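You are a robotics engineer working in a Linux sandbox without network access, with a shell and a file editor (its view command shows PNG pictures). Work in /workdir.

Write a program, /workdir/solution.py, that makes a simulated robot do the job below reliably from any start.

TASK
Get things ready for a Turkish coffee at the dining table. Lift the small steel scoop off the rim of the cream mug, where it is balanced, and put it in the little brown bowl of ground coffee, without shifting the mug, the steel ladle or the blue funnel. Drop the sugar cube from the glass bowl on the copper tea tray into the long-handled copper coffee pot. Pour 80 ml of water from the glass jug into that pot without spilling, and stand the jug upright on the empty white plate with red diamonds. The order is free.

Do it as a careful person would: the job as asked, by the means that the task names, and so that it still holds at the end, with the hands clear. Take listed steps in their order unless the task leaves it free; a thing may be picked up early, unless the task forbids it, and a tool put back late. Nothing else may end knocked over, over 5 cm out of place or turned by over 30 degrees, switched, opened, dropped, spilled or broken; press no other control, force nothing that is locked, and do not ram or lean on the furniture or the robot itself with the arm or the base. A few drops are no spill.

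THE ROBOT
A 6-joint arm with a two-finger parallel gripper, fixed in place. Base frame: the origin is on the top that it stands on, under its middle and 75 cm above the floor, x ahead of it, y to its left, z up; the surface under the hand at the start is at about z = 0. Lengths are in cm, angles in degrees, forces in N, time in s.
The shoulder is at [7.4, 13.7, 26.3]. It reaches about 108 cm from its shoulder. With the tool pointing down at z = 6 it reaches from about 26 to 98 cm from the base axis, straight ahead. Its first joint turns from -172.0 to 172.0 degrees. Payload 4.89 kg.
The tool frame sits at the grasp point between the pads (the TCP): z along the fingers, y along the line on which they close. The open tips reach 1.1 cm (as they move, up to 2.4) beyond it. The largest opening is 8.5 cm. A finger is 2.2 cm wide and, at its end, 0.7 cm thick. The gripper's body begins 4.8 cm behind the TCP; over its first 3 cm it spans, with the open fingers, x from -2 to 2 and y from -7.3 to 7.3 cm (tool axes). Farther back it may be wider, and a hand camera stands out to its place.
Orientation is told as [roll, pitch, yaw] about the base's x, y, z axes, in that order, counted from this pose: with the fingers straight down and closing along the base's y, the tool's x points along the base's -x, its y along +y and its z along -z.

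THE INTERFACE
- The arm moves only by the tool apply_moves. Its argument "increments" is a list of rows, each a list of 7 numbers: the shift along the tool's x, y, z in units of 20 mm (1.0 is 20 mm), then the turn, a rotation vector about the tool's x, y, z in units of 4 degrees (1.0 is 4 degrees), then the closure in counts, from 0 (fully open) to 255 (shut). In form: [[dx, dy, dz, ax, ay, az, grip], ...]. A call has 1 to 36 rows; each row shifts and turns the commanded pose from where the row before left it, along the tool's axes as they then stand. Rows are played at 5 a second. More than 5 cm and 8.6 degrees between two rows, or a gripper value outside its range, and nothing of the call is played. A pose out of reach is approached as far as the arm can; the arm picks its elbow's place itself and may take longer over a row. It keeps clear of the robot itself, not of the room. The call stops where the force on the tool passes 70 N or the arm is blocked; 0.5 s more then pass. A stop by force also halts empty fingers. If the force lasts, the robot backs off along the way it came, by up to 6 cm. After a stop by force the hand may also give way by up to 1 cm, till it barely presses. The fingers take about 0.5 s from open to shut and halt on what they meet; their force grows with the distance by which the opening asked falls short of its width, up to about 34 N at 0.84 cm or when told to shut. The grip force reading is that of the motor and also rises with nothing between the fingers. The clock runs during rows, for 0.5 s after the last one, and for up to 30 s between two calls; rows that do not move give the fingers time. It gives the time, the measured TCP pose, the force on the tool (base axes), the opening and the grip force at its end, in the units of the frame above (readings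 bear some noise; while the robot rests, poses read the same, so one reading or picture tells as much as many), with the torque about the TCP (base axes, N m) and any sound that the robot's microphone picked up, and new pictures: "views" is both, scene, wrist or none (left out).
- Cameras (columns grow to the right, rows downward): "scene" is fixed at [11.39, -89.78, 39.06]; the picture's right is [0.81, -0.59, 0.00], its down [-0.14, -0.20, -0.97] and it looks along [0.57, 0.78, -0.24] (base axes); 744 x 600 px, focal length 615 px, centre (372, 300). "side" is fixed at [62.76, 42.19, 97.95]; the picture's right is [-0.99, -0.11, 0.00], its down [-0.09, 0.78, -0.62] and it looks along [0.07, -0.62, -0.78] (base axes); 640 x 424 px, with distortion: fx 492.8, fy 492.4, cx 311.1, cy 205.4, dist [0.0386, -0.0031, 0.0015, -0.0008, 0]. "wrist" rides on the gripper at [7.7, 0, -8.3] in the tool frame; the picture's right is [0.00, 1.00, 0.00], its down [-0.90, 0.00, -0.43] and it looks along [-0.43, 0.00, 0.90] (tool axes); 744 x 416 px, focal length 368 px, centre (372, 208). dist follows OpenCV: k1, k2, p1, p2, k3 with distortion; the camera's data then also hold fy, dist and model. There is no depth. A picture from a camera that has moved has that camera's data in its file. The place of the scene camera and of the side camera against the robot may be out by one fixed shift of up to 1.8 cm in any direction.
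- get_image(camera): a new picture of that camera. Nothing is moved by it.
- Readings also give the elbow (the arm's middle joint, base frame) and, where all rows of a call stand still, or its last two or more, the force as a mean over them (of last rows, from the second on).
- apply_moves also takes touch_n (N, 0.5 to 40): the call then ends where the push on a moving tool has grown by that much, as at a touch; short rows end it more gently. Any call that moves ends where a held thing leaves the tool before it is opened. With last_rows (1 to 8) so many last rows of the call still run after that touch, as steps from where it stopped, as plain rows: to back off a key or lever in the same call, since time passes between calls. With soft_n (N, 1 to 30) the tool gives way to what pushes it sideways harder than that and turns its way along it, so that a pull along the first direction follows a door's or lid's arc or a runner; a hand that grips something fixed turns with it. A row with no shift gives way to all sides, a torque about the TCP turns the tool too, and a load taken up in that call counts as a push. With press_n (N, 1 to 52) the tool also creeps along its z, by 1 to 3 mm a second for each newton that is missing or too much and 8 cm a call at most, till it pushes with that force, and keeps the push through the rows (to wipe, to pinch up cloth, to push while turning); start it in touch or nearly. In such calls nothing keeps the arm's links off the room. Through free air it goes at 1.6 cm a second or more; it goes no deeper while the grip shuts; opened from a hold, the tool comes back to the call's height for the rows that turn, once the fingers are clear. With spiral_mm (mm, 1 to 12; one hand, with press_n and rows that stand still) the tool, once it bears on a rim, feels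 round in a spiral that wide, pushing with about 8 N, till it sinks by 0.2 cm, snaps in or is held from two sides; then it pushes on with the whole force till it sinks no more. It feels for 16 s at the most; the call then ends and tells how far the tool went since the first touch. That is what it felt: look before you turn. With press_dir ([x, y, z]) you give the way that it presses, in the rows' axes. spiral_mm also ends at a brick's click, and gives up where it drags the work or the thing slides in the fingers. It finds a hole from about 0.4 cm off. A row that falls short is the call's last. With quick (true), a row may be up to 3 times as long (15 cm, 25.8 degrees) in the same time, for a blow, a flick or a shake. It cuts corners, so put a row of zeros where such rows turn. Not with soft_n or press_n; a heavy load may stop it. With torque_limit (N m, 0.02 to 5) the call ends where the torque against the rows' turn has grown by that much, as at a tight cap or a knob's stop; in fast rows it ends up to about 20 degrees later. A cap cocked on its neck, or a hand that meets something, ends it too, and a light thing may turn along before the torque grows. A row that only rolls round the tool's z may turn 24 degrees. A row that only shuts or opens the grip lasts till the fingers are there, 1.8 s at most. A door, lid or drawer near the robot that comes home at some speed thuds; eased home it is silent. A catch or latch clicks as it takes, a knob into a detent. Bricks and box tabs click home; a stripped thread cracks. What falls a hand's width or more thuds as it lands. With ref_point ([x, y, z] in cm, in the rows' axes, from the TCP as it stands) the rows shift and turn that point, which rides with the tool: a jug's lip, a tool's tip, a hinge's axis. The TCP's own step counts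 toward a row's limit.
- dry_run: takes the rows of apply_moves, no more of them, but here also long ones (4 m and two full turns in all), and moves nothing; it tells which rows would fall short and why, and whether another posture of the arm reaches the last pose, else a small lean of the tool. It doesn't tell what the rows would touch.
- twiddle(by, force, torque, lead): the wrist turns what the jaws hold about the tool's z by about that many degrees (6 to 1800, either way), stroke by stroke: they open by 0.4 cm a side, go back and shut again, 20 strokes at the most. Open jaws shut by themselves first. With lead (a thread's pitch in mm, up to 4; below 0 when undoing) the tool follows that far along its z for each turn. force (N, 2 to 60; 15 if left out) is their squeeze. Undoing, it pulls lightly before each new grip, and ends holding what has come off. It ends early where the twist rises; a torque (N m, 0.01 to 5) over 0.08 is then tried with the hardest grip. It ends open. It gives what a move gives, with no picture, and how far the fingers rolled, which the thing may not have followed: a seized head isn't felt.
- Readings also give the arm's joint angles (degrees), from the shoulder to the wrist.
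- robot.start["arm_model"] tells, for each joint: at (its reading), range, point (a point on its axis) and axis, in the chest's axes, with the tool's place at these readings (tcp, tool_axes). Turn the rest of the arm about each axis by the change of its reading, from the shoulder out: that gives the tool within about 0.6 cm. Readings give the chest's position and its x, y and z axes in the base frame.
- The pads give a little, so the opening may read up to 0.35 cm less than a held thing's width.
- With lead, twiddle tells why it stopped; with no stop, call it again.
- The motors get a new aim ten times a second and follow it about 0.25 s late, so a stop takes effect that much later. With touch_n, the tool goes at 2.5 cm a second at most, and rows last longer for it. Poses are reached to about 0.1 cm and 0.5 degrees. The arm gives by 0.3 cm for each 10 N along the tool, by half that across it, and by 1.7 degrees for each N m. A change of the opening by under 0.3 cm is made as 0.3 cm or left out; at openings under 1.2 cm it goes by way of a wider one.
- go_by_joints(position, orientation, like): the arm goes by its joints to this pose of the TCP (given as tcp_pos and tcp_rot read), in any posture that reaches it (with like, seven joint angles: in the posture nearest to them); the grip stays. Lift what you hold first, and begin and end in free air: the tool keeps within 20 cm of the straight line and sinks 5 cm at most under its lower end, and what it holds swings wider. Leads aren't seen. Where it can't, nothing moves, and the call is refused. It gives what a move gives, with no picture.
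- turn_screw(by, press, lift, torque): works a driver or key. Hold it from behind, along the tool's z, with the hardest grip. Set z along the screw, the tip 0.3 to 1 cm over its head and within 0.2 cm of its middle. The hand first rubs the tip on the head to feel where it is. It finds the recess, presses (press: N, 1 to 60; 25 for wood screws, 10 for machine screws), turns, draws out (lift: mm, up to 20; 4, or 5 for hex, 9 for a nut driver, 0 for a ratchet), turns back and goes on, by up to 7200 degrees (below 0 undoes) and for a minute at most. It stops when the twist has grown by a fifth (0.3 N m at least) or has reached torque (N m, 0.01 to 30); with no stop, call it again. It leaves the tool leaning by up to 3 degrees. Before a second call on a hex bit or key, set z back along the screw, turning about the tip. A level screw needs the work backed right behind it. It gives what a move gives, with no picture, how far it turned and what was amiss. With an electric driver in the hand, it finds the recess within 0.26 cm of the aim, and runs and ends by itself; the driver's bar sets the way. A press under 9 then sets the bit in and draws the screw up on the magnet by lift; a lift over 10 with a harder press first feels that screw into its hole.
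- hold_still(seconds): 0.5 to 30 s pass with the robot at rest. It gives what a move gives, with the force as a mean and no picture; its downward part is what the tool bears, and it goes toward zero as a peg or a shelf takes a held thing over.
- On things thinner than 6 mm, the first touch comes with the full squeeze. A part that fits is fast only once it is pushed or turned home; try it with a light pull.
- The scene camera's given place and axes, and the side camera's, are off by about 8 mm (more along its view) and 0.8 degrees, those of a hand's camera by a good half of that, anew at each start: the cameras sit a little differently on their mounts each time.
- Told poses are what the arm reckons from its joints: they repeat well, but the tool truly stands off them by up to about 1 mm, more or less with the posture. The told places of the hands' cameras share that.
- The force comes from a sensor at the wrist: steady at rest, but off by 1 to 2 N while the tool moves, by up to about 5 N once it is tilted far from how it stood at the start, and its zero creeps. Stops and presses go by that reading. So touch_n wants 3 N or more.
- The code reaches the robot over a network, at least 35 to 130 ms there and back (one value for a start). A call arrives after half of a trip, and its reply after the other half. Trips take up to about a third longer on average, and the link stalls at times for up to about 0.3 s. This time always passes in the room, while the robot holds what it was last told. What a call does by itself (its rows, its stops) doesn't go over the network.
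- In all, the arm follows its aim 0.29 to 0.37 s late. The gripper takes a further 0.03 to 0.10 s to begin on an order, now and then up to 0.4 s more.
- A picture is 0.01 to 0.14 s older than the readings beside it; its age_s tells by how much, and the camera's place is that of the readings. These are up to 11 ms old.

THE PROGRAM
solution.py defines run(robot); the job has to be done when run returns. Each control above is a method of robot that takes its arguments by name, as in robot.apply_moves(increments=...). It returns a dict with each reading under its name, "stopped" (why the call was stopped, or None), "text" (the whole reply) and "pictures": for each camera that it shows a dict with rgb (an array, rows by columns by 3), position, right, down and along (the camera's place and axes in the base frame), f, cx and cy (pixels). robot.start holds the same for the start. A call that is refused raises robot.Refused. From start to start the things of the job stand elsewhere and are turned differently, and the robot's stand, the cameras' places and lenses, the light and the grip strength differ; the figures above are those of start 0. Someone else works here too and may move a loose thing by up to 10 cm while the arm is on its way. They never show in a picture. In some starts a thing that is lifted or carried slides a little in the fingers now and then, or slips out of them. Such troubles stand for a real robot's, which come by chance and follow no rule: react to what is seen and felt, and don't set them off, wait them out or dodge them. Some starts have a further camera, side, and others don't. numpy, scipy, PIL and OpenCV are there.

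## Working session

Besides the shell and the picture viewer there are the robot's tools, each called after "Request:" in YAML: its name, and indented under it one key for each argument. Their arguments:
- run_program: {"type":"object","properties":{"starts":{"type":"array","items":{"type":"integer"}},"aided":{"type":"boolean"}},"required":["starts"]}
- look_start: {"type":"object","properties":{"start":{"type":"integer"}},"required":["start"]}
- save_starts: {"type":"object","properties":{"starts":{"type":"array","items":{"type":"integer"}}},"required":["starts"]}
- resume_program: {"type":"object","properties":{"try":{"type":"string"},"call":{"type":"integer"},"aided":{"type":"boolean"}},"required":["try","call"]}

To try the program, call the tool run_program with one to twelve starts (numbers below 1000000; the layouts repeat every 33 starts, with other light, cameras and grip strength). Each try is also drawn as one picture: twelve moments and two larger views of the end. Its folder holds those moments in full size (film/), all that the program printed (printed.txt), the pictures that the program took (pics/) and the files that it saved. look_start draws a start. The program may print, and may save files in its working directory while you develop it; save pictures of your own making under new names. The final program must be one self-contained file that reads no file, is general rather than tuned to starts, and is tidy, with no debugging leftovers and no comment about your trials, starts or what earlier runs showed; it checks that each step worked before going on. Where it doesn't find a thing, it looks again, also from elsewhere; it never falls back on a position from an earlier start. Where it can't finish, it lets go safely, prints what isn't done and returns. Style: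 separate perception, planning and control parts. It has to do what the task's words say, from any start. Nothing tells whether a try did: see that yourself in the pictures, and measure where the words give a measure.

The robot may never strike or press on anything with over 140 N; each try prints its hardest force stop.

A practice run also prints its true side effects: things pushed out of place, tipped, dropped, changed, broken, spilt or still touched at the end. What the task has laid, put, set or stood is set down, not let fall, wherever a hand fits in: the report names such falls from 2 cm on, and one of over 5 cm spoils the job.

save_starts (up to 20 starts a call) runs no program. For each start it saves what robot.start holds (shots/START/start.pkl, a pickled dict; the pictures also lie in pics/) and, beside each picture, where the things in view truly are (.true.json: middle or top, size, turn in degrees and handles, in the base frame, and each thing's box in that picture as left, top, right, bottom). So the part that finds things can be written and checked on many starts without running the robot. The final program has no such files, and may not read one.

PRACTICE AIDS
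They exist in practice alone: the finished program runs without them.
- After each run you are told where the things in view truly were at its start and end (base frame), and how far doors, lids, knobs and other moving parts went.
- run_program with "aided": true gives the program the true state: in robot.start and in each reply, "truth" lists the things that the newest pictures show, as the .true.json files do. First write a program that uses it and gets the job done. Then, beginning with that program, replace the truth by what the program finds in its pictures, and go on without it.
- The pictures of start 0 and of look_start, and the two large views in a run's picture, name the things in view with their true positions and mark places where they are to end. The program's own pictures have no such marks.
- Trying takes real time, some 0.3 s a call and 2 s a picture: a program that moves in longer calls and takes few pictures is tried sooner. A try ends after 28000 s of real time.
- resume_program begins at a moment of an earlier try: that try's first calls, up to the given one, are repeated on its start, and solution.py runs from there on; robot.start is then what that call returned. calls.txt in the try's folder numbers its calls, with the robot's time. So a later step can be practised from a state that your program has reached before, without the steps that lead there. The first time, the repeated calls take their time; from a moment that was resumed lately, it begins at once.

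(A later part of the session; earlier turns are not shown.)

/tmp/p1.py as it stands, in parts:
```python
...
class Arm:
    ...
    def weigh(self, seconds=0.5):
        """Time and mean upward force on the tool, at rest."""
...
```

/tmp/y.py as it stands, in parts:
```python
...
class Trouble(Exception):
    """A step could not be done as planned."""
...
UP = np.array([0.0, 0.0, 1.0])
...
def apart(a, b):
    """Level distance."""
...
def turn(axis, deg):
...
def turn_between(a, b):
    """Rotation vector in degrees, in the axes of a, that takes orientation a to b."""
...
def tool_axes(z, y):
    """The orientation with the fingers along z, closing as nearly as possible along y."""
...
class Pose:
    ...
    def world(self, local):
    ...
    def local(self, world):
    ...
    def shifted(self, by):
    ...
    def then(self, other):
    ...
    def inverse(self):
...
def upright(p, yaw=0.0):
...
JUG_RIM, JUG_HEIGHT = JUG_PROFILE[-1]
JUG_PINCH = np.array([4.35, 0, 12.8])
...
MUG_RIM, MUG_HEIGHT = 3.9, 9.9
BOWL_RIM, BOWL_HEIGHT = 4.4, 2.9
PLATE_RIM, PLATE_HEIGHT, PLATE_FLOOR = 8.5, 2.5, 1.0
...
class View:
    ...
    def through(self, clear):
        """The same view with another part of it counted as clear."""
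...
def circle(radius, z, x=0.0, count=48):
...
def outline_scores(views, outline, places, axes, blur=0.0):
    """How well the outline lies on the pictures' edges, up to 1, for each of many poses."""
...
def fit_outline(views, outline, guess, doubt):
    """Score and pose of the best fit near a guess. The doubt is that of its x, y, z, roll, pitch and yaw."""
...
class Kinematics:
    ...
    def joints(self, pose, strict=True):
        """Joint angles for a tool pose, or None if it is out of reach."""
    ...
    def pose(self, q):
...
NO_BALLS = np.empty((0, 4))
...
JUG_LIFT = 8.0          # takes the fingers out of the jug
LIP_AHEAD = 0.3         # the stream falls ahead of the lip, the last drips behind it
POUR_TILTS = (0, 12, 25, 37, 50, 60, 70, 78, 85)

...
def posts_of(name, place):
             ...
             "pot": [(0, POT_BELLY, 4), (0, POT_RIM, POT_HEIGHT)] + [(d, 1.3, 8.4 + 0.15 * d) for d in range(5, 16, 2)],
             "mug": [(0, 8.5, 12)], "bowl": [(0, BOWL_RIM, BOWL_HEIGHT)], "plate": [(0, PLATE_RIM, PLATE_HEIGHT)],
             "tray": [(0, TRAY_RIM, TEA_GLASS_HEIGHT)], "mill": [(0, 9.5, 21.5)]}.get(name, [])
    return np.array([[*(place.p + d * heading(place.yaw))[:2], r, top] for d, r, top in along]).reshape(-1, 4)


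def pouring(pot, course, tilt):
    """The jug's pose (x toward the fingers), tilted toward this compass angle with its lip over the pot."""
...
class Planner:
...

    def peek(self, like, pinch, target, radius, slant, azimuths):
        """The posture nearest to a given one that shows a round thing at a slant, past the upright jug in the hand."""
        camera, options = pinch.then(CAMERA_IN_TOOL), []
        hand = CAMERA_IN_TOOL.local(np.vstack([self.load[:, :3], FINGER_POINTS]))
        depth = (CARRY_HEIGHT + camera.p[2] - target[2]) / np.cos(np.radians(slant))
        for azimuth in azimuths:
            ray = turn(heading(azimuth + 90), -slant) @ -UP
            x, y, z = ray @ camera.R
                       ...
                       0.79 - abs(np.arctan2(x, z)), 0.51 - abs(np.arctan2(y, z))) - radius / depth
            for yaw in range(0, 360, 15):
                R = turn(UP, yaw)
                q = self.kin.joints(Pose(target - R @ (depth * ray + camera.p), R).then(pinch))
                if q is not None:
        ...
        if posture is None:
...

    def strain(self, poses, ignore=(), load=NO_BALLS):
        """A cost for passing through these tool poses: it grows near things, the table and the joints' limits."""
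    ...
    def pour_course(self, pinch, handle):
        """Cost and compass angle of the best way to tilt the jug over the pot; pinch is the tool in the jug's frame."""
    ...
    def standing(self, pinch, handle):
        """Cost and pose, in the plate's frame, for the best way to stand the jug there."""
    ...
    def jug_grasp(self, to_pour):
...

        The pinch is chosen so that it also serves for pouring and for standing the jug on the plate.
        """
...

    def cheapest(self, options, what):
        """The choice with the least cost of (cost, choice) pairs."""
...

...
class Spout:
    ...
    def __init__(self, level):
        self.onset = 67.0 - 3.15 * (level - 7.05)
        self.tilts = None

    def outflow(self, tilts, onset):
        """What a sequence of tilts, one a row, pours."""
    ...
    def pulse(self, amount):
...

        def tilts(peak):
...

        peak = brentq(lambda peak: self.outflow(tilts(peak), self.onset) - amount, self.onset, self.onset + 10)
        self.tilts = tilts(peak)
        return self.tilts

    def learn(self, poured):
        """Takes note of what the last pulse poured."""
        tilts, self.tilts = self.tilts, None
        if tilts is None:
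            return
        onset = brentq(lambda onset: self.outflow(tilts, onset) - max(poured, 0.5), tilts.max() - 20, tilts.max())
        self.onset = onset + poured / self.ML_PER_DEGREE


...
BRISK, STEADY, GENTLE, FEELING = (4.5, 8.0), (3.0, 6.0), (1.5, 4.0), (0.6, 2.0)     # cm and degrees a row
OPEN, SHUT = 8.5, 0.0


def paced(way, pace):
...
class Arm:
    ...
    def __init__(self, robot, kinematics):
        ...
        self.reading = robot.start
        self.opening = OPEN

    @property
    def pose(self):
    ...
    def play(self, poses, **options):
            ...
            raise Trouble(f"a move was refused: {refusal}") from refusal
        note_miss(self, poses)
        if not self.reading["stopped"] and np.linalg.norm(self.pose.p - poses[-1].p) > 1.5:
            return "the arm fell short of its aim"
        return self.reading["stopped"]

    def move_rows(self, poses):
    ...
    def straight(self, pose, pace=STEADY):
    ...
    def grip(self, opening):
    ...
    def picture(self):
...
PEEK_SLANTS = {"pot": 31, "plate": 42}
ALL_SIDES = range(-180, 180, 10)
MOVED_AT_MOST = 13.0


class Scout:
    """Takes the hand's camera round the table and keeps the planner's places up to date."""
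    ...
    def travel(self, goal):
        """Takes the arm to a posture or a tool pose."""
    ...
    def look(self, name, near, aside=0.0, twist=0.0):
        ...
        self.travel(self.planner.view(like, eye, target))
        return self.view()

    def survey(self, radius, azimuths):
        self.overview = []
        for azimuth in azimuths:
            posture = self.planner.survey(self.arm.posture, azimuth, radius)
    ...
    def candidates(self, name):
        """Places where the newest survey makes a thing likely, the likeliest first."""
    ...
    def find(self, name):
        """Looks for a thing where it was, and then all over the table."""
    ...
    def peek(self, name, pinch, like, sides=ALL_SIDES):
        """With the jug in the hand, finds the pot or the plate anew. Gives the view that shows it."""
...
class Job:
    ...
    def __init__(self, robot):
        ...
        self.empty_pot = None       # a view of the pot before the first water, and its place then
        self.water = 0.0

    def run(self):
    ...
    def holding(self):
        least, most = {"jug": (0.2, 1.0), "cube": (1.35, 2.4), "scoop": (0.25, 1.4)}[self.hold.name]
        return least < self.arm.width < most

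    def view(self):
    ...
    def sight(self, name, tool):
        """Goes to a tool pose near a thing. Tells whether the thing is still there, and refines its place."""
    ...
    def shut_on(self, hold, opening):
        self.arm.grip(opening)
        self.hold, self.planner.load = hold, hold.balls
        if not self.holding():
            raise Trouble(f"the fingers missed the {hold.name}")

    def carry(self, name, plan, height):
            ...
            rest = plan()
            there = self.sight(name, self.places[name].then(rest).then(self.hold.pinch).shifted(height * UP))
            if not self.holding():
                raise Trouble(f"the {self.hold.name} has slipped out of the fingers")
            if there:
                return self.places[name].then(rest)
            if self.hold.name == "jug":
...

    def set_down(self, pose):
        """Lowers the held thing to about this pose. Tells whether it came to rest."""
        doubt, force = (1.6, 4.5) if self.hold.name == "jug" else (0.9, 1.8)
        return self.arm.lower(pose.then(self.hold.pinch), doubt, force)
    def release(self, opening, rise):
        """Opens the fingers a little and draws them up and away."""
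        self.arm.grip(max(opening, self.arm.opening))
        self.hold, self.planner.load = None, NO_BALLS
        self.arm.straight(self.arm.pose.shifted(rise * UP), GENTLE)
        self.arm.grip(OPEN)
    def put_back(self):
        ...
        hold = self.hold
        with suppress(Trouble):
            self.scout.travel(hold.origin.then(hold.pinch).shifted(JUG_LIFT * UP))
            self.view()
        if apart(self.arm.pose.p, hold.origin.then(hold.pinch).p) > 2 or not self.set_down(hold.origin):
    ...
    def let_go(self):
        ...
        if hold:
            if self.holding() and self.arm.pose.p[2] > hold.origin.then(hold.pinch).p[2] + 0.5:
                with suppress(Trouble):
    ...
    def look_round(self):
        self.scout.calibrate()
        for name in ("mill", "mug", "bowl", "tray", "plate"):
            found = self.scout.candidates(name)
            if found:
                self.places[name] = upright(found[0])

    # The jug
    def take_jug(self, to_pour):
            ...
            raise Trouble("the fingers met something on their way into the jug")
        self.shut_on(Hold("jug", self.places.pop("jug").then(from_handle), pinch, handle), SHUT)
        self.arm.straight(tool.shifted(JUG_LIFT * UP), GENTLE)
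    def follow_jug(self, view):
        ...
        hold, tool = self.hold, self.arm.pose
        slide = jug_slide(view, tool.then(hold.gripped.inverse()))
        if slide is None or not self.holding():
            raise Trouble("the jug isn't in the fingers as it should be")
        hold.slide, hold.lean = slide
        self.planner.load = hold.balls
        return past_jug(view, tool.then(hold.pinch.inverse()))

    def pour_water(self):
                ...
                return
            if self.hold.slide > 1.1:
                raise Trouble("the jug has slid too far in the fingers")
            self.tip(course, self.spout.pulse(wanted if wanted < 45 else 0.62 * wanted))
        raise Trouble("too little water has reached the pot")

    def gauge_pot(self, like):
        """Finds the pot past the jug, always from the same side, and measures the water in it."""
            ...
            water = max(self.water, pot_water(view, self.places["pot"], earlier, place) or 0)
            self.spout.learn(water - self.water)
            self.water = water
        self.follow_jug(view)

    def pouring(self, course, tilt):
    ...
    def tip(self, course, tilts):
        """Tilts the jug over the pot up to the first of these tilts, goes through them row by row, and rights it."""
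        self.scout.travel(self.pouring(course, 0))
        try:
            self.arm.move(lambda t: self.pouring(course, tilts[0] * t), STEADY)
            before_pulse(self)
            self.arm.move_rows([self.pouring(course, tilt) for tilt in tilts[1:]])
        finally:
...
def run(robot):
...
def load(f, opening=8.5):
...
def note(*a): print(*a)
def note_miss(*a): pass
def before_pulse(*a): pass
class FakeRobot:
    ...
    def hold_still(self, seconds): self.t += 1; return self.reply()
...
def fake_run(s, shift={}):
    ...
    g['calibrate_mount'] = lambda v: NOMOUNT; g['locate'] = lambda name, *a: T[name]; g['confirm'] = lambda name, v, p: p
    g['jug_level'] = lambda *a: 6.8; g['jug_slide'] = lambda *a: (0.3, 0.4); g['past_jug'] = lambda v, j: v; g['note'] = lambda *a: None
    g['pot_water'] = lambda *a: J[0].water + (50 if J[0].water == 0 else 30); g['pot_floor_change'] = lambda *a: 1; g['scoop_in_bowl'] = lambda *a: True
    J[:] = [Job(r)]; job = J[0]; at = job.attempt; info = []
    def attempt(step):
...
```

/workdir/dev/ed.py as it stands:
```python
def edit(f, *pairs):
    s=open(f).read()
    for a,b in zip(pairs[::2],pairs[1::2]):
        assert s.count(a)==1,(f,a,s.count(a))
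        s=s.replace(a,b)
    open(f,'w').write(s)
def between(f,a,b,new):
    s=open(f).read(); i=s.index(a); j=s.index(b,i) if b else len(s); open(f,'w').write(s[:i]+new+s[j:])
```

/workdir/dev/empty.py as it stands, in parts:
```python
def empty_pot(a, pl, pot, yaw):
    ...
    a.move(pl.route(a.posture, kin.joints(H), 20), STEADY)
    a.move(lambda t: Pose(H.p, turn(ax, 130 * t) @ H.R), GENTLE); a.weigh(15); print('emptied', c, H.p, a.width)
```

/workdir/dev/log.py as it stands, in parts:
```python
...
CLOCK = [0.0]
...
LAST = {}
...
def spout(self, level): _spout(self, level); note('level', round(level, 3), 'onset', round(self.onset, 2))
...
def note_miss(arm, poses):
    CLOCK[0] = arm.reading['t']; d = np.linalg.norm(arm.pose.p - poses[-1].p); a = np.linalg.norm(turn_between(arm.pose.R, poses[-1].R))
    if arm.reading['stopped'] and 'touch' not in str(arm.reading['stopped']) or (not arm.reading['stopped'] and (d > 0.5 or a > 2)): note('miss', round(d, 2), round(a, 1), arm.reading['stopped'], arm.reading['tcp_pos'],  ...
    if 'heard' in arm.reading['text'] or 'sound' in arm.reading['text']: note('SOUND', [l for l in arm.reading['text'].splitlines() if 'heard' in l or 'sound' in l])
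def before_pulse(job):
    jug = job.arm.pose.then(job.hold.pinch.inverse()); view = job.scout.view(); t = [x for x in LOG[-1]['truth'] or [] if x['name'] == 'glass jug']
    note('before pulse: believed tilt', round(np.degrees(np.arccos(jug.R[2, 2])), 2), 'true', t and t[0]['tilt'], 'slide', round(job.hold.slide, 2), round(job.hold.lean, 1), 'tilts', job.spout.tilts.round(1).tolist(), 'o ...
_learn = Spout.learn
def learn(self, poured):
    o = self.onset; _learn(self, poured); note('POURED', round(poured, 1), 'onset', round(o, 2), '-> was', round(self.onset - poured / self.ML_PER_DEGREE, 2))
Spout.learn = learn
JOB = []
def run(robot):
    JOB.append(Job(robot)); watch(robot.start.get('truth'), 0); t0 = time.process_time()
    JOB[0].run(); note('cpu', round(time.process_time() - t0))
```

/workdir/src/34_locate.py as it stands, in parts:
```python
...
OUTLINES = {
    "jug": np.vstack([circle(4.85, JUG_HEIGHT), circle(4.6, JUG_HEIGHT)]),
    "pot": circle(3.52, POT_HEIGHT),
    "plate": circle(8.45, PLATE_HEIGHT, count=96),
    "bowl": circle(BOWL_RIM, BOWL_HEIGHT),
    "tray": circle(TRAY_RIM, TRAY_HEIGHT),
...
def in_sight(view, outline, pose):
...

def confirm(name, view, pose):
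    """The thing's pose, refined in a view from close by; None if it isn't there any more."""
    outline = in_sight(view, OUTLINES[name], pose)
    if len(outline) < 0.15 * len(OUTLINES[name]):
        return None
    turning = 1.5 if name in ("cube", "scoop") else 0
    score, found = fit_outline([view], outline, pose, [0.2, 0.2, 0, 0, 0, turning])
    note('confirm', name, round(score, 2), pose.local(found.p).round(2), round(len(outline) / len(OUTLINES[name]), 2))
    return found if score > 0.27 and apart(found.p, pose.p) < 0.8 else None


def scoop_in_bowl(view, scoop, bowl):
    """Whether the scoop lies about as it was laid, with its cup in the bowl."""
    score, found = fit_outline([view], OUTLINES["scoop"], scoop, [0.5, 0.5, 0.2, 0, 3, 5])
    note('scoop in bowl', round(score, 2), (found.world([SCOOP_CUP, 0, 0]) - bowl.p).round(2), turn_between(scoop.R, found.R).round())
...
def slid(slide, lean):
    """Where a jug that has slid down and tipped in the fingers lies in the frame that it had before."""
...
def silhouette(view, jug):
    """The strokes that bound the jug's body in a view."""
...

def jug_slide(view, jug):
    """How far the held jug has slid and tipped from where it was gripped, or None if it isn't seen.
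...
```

```bash
cd /workdir; ls -la /tmp/bash_jobs.$UID/*; cat > /tmp/e.py <<'E'
import sys; sys.path.insert(0,'dev')
from ed import *
edit('src/34_locate.py','''"plate": circle(8.45, PLATE_HEIGHT, count=96),''','''"plate": np.vstack([circle(8.55, PLATE_HEIGHT), circle(8.03, 2.3), circle(7.77, 2.2)]),''')
between('src/34_locate.py','def confirm(','def scoop_in_bowl','''def confirm(name, view, pose):
    """The thing's pose, refined in a view from close by; None if it isn't there any more."""
    outline = in_sight(view, OUTLINES[name], pose)
    if len(outline) < 0.15 * len(OUTLINES[name]):
        return None
    turning = 1.5 if name in ("cube", "scoop") else 0
    score, found = fit_outline([view], outline, pose, [0.2, 0.2, 0, 0, 0, turning])
    ends = np.array_split(outline[np.argsort(outline[:, 0, 0])], 3)[::2] if name == "scoop" else []
    scores = [score] + [outline_scores([view], end, found.p[None], found.R[None])[0] for end in ends]
    note('confirm', name, np.round(scores, 2), pose.local(found.p).round(2), round(len(outline) / len(OUTLINES[name]), 2))
    return found if min(scores) > {"jug": 0.24, "cube": 0.45}.get(name, 0.3) and apart(found.p, pose.p) < 0.8 else None


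''')
between('src/34_locate.py','def jug_slide(',None,'''def jug_slide(view, jug, least):
    """How far the held jug has slid (no less than the least) and tipped from where it was gripped, or None.

    Its rim, next to the camera, tells the slide. The outline of its foot tells when it has tipped much.
    """
    view, pads, fits = view.through(np.ones_like(view.clear)), jug.world(JUG_PINCH), []
    rim = np.vstack([circle(radius, JUG_HEIGHT, count=160) for radius in (4.87, 4.63)])
    for low, high, leans in ((-0.6, 0.6, [0]), (0.6, 1.8, [1.5]), (1.8, 6.5, range(2, 17, 2))):
        if high <= least:
            continue
        guesses = [jug.then(slid(slide, lean)) for slide in np.arange(max(low, least), high, 0.06) for lean in leans]
        places, axes = np.array([guess.p for guess in guesses]), np.array([guess.R for guess in guesses])
        guess = guesses[np.argmax(outline_scores([view], rim, places, axes, 1.0, least=0.12))]
        body, pivot = silhouette(view, guess), guess.local(pads)
        outline = np.vstack([in_sight(view, rim, guess), body[body[:, 0, 2] < 6]])
        score, found = fit_outline([view], outline - pivot, Pose(pads, guess.R), [0.15, 0.15, 0.2, 1.2, 2, 0])
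        slide = pivot[2] + found.local(pads)[2] - JUG_PINCH[2] + 0.1
        lean = -turn_between(jug.R, found.R)[1]
        note('slide', round(score, 2), round(slide, 2), 'lean', round(lean, 1))
        if score > 0.22 and slide > least - 0.3 and abs(lean - np.mean(leans)) < 5 + np.ptp(leans) / 2:
            fits.append((score, slide, lean if slide > 1.5 else 1.3 * slide))
    return max(fits)[1:] if fits else None
''')
edit('src/50_plan.py','POUR_TILTS = (0, 12, 25, 37, 50, 60, 70, 78, 85)','POUR_TILTS = (0, 12, 25, 37, 50, 60, 67, 74, 80)',
'''             "mug": [(0, 8.5, 12)], "bowl": [(0, BOWL_RIM, BOWL_HEIGHT)], "plate": [(0, PLATE_RIM, PLATE_HEIGHT)],
''','''             "mug": [(-6.5, 1.7, MUG_HEIGHT), (0, 4.8, 11.5), (5.5, 1.2, 11), (7.3, 1.2, 11)],
             "bowl": [(0, BOWL_RIM, BOWL_HEIGHT)], "plate": [(0, PLATE_RIM, PLATE_HEIGHT)],
''',
'''    def peek(self, like, pinch, target, radius, slant, azimuths):
        """The posture nearest to a given one that shows a round thing at a slant, past the upright jug in the hand."""
''','''    def peek(self, like, pinch, target, radius, slant, sides):
        """The posture nearest to a given one that shows a round thing past the upright jug in the hand.

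        The camera looks at this slant, toward one of the compass angles given as sides.
        """
''',
'for azimuth in azimuths:\n            ray','for azimuth in range(0, 360, 10):\n            ray',
'''            for yaw in range(0, 360, 15):
                R = turn(UP, yaw)
                q = self.kin.joints(Pose(target''','''            for side in sides if free > -0.1 else ():
                R = turn(UP, side - azimuth)
                q = self.kin.joints(Pose(target''')
between('src/50_plan.py','        The pinch is chosen so','    def cheapest','''        The pinch is chosen so that it also serves for pouring and for standing the jug on the plate. The handle is
        kept on the side away from the camera, and the hand pitches only as far as the rim stays in the picture.
        """
        place, best = self.places["jug"], (np.inf, None)
        for pitch, side in product((0, 7, -7, 13), (1, -1)):
            R = turn([0, 1, 0], -1) @ turn([side, 0, 0], pitch) @ tool_axes(-UP, np.array([side, 0, 0.0]))
            pinch = Pose(JUG_PINCH - 0.5 * (UP + R[:, 2]), R)
            for extra, handle in ((0, -54 * side), (1, -90 * side), (6, -126 * side)):
                tool = upright(place.p, place.yaw - handle).then(pinch)
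                cost = extra + 1.5 * abs(pitch) + self.strain([tool, tool.shifted(JUG_LIFT * UP)], ["jug"])
                if cost < best[0]:
                    cost += self.standing(pinch, handle)[0]
                if cost < best[0] and to_pour:
                    cost += self.pour_course(pinch, handle)[0]
                if cost < best[0]:
                    best = cost, (pinch, handle)
        return self.cheapest([best], "the jug")

''')
edit('src/50_plan.py','self.onset = 67.0 - 3.15 * (level - 7.05)','self.onset = 65.9 - 3.15 * (level - 7.05)')
edit('src/60_arm.py','OPEN, SHUT = 8.5, 0.0\n','OPEN, SHUT = 8.5, 0.0\nANY_WIDTH = (-1.0, 10.0)\n',
'        self.opening = OPEN\n','        self.opening = OPEN\n        self.widths = ANY_WIDTH     # between which the load is held as it should be\n',
'''        note_miss(self, poses)
''','''        note_miss(self, poses)
        if not self.widths[0] < self.width < self.widths[1]:
            raise Trouble("the load has slipped in the fingers or out of them")
''')
edit('src/70_job.py','ALL_SIDES = range(-180, 180, 10)','ALL_SIDES = range(0, 360, 15)',
'MOVED_AT_MOST = 13.0\n','''MOVED_AT_MOST = 13.0
HELD_WIDTHS = {"jug": (0.39, 1.0), "cube": (1.35, 2.4), "scoop": (0.25, 1.4)}
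RIM_WIDTH = 0.15            # a jug that has slid far hangs by its thin rim
''',
'''        least, most = {"jug": (0.2, 1.0), "cube": (1.35, 2.4), "scoop": (0.25, 1.4)}[self.hold.name]
        return least < self.arm.width < most
''','''        return self.arm.width > (RIM_WIDTH if self.hold.name == "jug" else HELD_WIDTHS[self.hold.name][0])
''',
'''        self.hold, self.planner.load = hold, hold.balls
        if not self.holding():
            raise Trouble(f"the fingers missed the {hold.name}")
''','''        least, most = HELD_WIDTHS[hold.name]
        if not least < self.arm.width < most:
            raise Trouble(f"the fingers missed the {hold.name}")
        self.hold, self.planner.load, self.arm.widths = hold, hold.balls, (least, most)
        del self.places[hold.name]
''',
'''            there = self.sight(name, self.places[name].then(rest).then(self.hold.pinch).shifted(height * UP))
            if not self.holding():
                raise Trouble(f"the {self.hold.name} has slipped out of the fingers")
            if there:
''','''            if self.sight(name, self.places[name].then(rest).then(self.hold.pinch).shifted(height * UP)):
''',
'(1.6, 4.5) if self.hold.name','(1.2 + 0.25 * self.hold.slide, 4.5) if self.hold.name',
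'''        self.arm.grip(max(opening, self.arm.opening))
        self.hold, self.planner.load = None, NO_BALLS
''','''        self.hold, self.planner.load, self.arm.widths = None, NO_BALLS, ANY_WIDTH
        self.arm.grip(max(opening, self.arm.opening))
''',
'''        with suppress(Trouble):
            self.scout.travel(hold.origin.then(hold.pinch).shifted(JUG_LIFT * UP))
''','''        if hold.name == "jug" and self.arm.width < HELD_WIDTHS["jug"][0]:
            hold.slide, hold.lean = max(hold.slide, 4.3), 9.0
            self.planner.load = hold.balls
        self.arm.widths = (self.arm.width / 2, OPEN)
        with suppress(Trouble):
            self.view()
        with suppress(Trouble):
            self.arm.straight(self.arm.pose.shifted(hold.slide * UP))
            self.scout.travel(hold.origin.then(hold.pinch).shifted(JUG_LIFT * UP))
''',
'''self.arm.pose.p[2] > hold.origin.then(hold.pinch).p[2] + 0.5:''','''self.arm.pose.p[2] > hold.origin.then(hold.gripped).p[2] + 0.5:''',
'''        for name in ("mill", "mug", "bowl", "tray", "plate"):
            found = self.scout.candidates(name)
            if found:
                self.places[name] = upright(found[0])
''','''        for name in ("mill", "bowl", "tray"):
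            found = self.scout.candidates(name)
            if found:
                self.places[name] = upright(found[0])
        for name in ("scoop", "pot", "plate"):
            self.scout.find(name)
''',
'self.places.pop("jug").then(from_handle)','self.places["jug"].then(from_handle)',
'''        slide = jug_slide(view, tool.then(hold.gripped.inverse()))
        if slide is None or not self.holding():
            raise Trouble("the jug isn't in the fingers as it should be")
        hold.slide, hold.lean = slide
        self.planner.load = hold.balls
''','''        seen = jug_slide(view, tool.then(hold.gripped.inverse()), hold.slide - 0.6)
        if seen is None:
            raise Trouble("the jug isn't in the fingers as it should be")
        if seen[0] > hold.slide + 0.35:
            hold.slide, hold.lean = seen
            self.planner.load = hold.balls
''',
'''            if self.hold.slide > 1.1:
                raise Trouble("the jug has slid too far in the fingers")
            self.tip(''','''            self.check_slide()
            self.tip(''',
'''    def gauge_pot(self, like):''','''    def check_slide(self):
        if self.hold.slide > 1.15:
            raise Trouble("the jug has slid too far in the fingers to pour from it")

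    def gauge_pot(self, like):''',
'''            before_pulse(self)
            self.arm.move_rows(''','''            self.view()
            before_pulse(self)
            self.check_slide()
            self.spout.poured_with(tilts)
            self.arm.move_rows(''',
'''        self.scout.travel(self.pouring(course, 0))
        try:''','''        if tilts.max() > POUR_TILTS[-1]:
            raise Trouble("the jug would have to be tilted too far")
        self.scout.travel(self.pouring(course, 0))
        try:''')
edit('src/70_job.py','            self.spout.poured_with(tilts)\n','            self.last_pulse = tilts\n',
'            self.spout.learn(water - self.water)\n            self.water = water\n','''            if self.last_pulse is not None:
                self.spout.learn(self.last_pulse, water - self.water)
            self.water, self.last_pulse = water, None
''','        self.water = 0.0\n','        self.last_pulse = None      # the tilts of a pour that has yet to be measured\n        self.water = 0.0\n',
'before_pulse(self)','before_pulse(self, tilts)')
edit('src/50_plan.py','        self.tilts = None\n\n','\n',
'''        self.tilts = tilts(peak)
        return self.tilts
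''','''        return tilts(peak)
''','''    def learn(self, poured):
        """Takes note of what the last pulse poured."""
        tilts, self.tilts = self.tilts, None
        if tilts is None:
            return
''','''    def learn(self, tilts, poured):
        """Takes note of what a pulse has poured."""
''')
edit('dev/log.py',"view = job.scout.view(); t =","t =","def before_pulse(job):","def before_pulse(job, tilts):","job.spout.tilts.round(1).tolist()","tilts.round(2).tolist()",
"def learn(self, poured):","def learn(self, tilts, poured):","_learn(self, poured)","_learn(self, tilts, poured)",
"    JOB[0].run(); note('cpu', round(time.process_time() - t0))","""    Job.ATTEMPTS = 3
    try: JOB[0].run()
    except Late: print('dev: too late'); return
    note('cpu', round(time.process_time() - t0)); AFTER(JOB[0])
class Late(BaseException): pass
def AFTER(job): pass""","    CLOCK[0] = arm.reading['t']; d =","    if arm.reading['t'] > 520: raise Late\n    if JOB[0].hold and abs(arm.width - LAST.get('w', 0)) > 0.03: note('width', arm.width, arm.reading['tcp_pos'], arm.reading['t'])\n    LAST['w'] = arm.width\n    CLOCK[0] = arm.reading['t']; d =")
edit('dev/empty.py','a.weigh(15)','a.robot.hold_still(seconds=12)')
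open('dev/empty.py','a').write('''def AFTER(job):
    if job.water > 20 and int(abs(job.arm.robot.start['tcp_pos'][0]) * 100) % EVERY == 0:
        pot = job.places['pot']; empty_pot(job.arm, job.planner, pot.p, pot.yaw)
EVERY = 2
''')
E
python3 /tmp/e.py && sed -i "s/g\['jug_slide'\] = lambda \*a: (0.3, 0.4)/g['jug_slide'] = lambda *a: (0.4, 0.5)/" dev/fake.py; echo 'for s in eval(sys.argv[1]): fake_run(s)' > /tmp/x4.py; ./mk.sh /tmp/y.py dev/truth.py dev/load.py dev/fake.py /tmp/x4.py; (python3 /tmp/y.py "range(0,33,2)" | uniq > /tmp/o1 &  python3 /tmp/y.py "range(1,33,2)" | uniq > /tmp/o2; wait); cat /tmp/o1 /tmp/o2 | paste - - | cut -c1-150
```

```text
total 16
drwx------ 2 agent agent 4096 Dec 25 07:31 .
drwx------ 3 agent agent 4096 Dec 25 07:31 ..
-rw-r--r-- 1 agent agent    5 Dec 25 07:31 pid
-rw-r--r-- 1 agent agent    0 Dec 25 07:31 stderr
-rw-r--r-- 1 agent agent    0 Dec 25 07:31 stdout
-rw-r--r-- 1 agent agent  312 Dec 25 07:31 waiter
0 All done, with 80 ml in the pot.	      49(1) 114(5) pitch 0 h -54 131(1) 170(1) 210(1)  []
2 All done, with 80 ml in the pot.	      49(1) 110(4) pitch 0 h -54 129(1) 168(1) 208(1)  []
4 All done, with 80 ml in the pot.	      44(2) 116(4) pitch 0 h -54 133(1) 172(1) 214(1)  []
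6 All done, with 80 ml in the pot.	      47(1) 113(4) pitch 0 h -54 130(1) 168(2) 208(1)  []
8 All done, with 80 ml in the pot.	      46(2) 109(4) pitch 0 h -54 126(1) 165(1) 205(1)  []
10 All done, with 80 ml in the pot.	      44(1) 104(4) pitch 0 h -90 122(1) 160(1) 203(1)  []
12 All done, with 80 ml in the pot.	      50(2) 110(4) pitch 0 h -54 127(0) 165(1) 205(1)  []
14 All done, with 80 ml in the pot.	      44(1) 102(4) pitch 0 h -54 120(1) 158(1) 199(2)  []
16 All done, with 80 ml in the pot.	      47(1) 111(4) pitch 0 h -54 130(1) 169(1) 210(1)  []
18 All done, with 80 ml in the pot.	      47(1) 114(4) pitch 0 h -54 131(1) 170(1) 211(1)  []
20 All done, with 80 ml in the pot.	      49(1) 110(4) pitch 0 h -54 128(0) 167(1) 207(1)  []
22 All done, with 80 ml in the pot.	      46(1) 110(3) pitch 0 h -54 127(0) 167(1) 208(1)  []
24 All done, with 80 ml in the pot.	      51(1) 114(2) pitch 0 h -54 132(0) 172(1) 212(1)  []
26 All done, with 80 ml in the pot.	      51(1) 110(2) pitch 0 h -54 128(0) 167(1) 206(1)  []
28 All done, with 80 ml in the pot.	      44(1) 102(2) pitch 0 h -54 119(0) 157(1) 199(1)  []
30 All done, with 80 ml in the pot.	      46(1) 112(2) pitch 0 h -54 129(0) 168(1) 209(1)  []
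32 All done, with 80 ml in the pot.	      45(1) 106(3) pitch 0 h -54 123(0) 162(1) 201(1)  []
1 All done, with 80 ml in the pot.	      46(1) 106(4) pitch 0 h -54 124(1) 164(1) 205(1)  []
3 All done, with 80 ml in the pot.	      45(1) 114(3) pitch 0 h -90 131(0) 171(1) 213(1)  []
5 All done, with 80 ml in the pot.	      46(1) 111(4) pitch 0 h -54 128(1) 167(1) 201(1)  []
7 All done, with 80 ml in the pot.	      42(2) 103(4) pitch 0 h -54 120(1) 159(1) 205(2)  []
9 All done, with 80 ml in the pot.	      51(1) 114(4) pitch 0 h -54 131(1) 170(1) 211(1)  []
11 All done, with 80 ml in the pot.	      47(1) 112(4) pitch 0 h -54 131(1) 171(1) 211(2)  []
13 All done, with 80 ml in the pot.	      47(1) 111(4) pitch 0 h -54 128(1) 167(1) 208(1)  []
15 All done, with 80 ml in the pot.	      42(1) 102(3) pitch 0 h -54 119(1) 158(1) 199(1)  []
17 All done, with 80 ml in the pot.	      49(2) 113(4) pitch 0 h -54 131(1) 170(1) 211(1)  []
19 All done, with 80 ml in the pot.	      45(1) 108(3) pitch 0 h -54 125(1) 165(1) 206(1)  []
21 All done, with 80 ml in the pot.	      43(1) 107(4) pitch 0 h -54 124(1) 163(2) 209(2)  []
23 All done, with 80 ml in the pot.	      41(2) 99(5) pitch 0 h -54 117(1) 154(2) 190(2)  []
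25 All done, with 80 ml in the pot.	      43(1) 102(4) pitch 0 h -54 120(1) 158(1) 201(2)  []
27 All done, with 80 ml in the pot.	      42(2) 107(5) pitch 0 h -54 125(0) 168(2) 202(2)  []
29 All done, with 80 ml in the pot.	      43(2) 115(5) pitch 13 h -54 134(0) 177(2) 213(2)  []
31 All done, with 80 ml in the pot.	      45(1) 107(4) pitch 0 h -54 124(1) 163(1) 196(1)  []
```

```bash
cd /workdir; cat > /tmp/e.py <<'E'
import sys; sys.path.insert(0,'dev')
from ed import *
edit('dev/fake.py',"g['pot_water'] = lambda *a: J[0].water + (50 if J[0].water == 0 else 30);","g['pot_water'] = fake_water;",
"J = []\n","""def fake_water(view, pot, earlier, pot_earlier):
    c = view.pose.local(pot.world(circle(3.6, 8.3)[:, 0])); u = c[:, :2] / c[:, 2:] * 368
    j = view.pose.local(J[0].arm.pose.world(J[0].planner.load[:, :3])); j = j[:, :2] / np.maximum(j[:, 2:], .5) * 368; hull = cv2.convexHull(j[:126].astype(np.float32))
    J[0].info.append(f"px {(np.array([372, 208]) - np.abs(u)).min():.0f}/{min(-cv2.pointPolygonTest(hull, tuple(map(float, x)), True) for x in u):.0f} d{np.linalg.norm(view.pose.p - earlier.pose.p):.1f}")
    return J[0].water + (50 if J[0].water == 0 else 30)
J = []
""","info = []","info = job.info = []")
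E
python3 /tmp/e.py; ./mk.sh /tmp/y.py dev/truth.py dev/load.py dev/fake.py /tmp/x4.py; (python3 /tmp/y.py "[0,5,12,13]" | uniq > /tmp/o1 &  python3 /tmp/y.py "[23,27,29,31]" | uniq > /tmp/o2; wait); cat /tmp/o1 /tmp/o2 | paste - - | cut -c1-170; python3 -c "
import pickle
print([pickle.load(open(f'/workdir/shots/{s}/start.pkl','rb'))['tcp_pos'][0] for s in range(12)])"; ./mk.sh solution.py dev/truth.py dev/log.py dev/empty.py; python3 -c "import runpy; runpy.run_path('solution.py')"; rm -f notes.txt
```

```text
0 All done, with 80 ml in the pot.	      49(1) px 132/89 d0.5 px 132/89 d0.5 114(2) pitch 0 h -54 131(0) 170(1) 210(1)  []
5 All done, with 80 ml in the pot.	      46(1) px 132/89 d0.5 px 132/89 d0.5 111(2) pitch 0 h -54 128(0) 167(1) 201(1)  []
12 All done, with 80 ml in the pot.	      50(1) px 100/118 d0.5 px 100/118 d0.5 110(2) pitch 0 h -54 127(0) 165(1) 205(1)  []
13 All done, with 80 ml in the pot.	      47(1) px 132/89 d0.5 px 132/89 d0.5 111(2) pitch 0 h -54 128(0) 167(1) 208(1)  []
23 All done, with 80 ml in the pot.	      41(1) px 62/145 d0.5 px 62/145 d0.5 99(2) pitch 0 h -54 117(0) 154(1) 190(1)  []
27 All done, with 80 ml in the pot.	      42(1) px 62/145 d0.5 px 62/145 d0.5 107(2) pitch 0 h -54 125(0) 168(1) 202(1)  []
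29 All done, with 80 ml in the pot.	      43(1) px 126/136 d0.5 px 126/136 d0.5 115(2) pitch 13 h -54 134(0) 177(1) 213(1)  []
31 All done, with 80 ml in the pot.	      45(1) px 132/89 d0.5 px 132/89 d0.5 107(2) pitch 0 h -54 124(0) 163(1) 196(0)  []
[51.42, 56.55, 54.47, 35.99, 49.28, 42.95, 47.26, 62.58, 43.61, 42.57, 55.88, 57.35]
```

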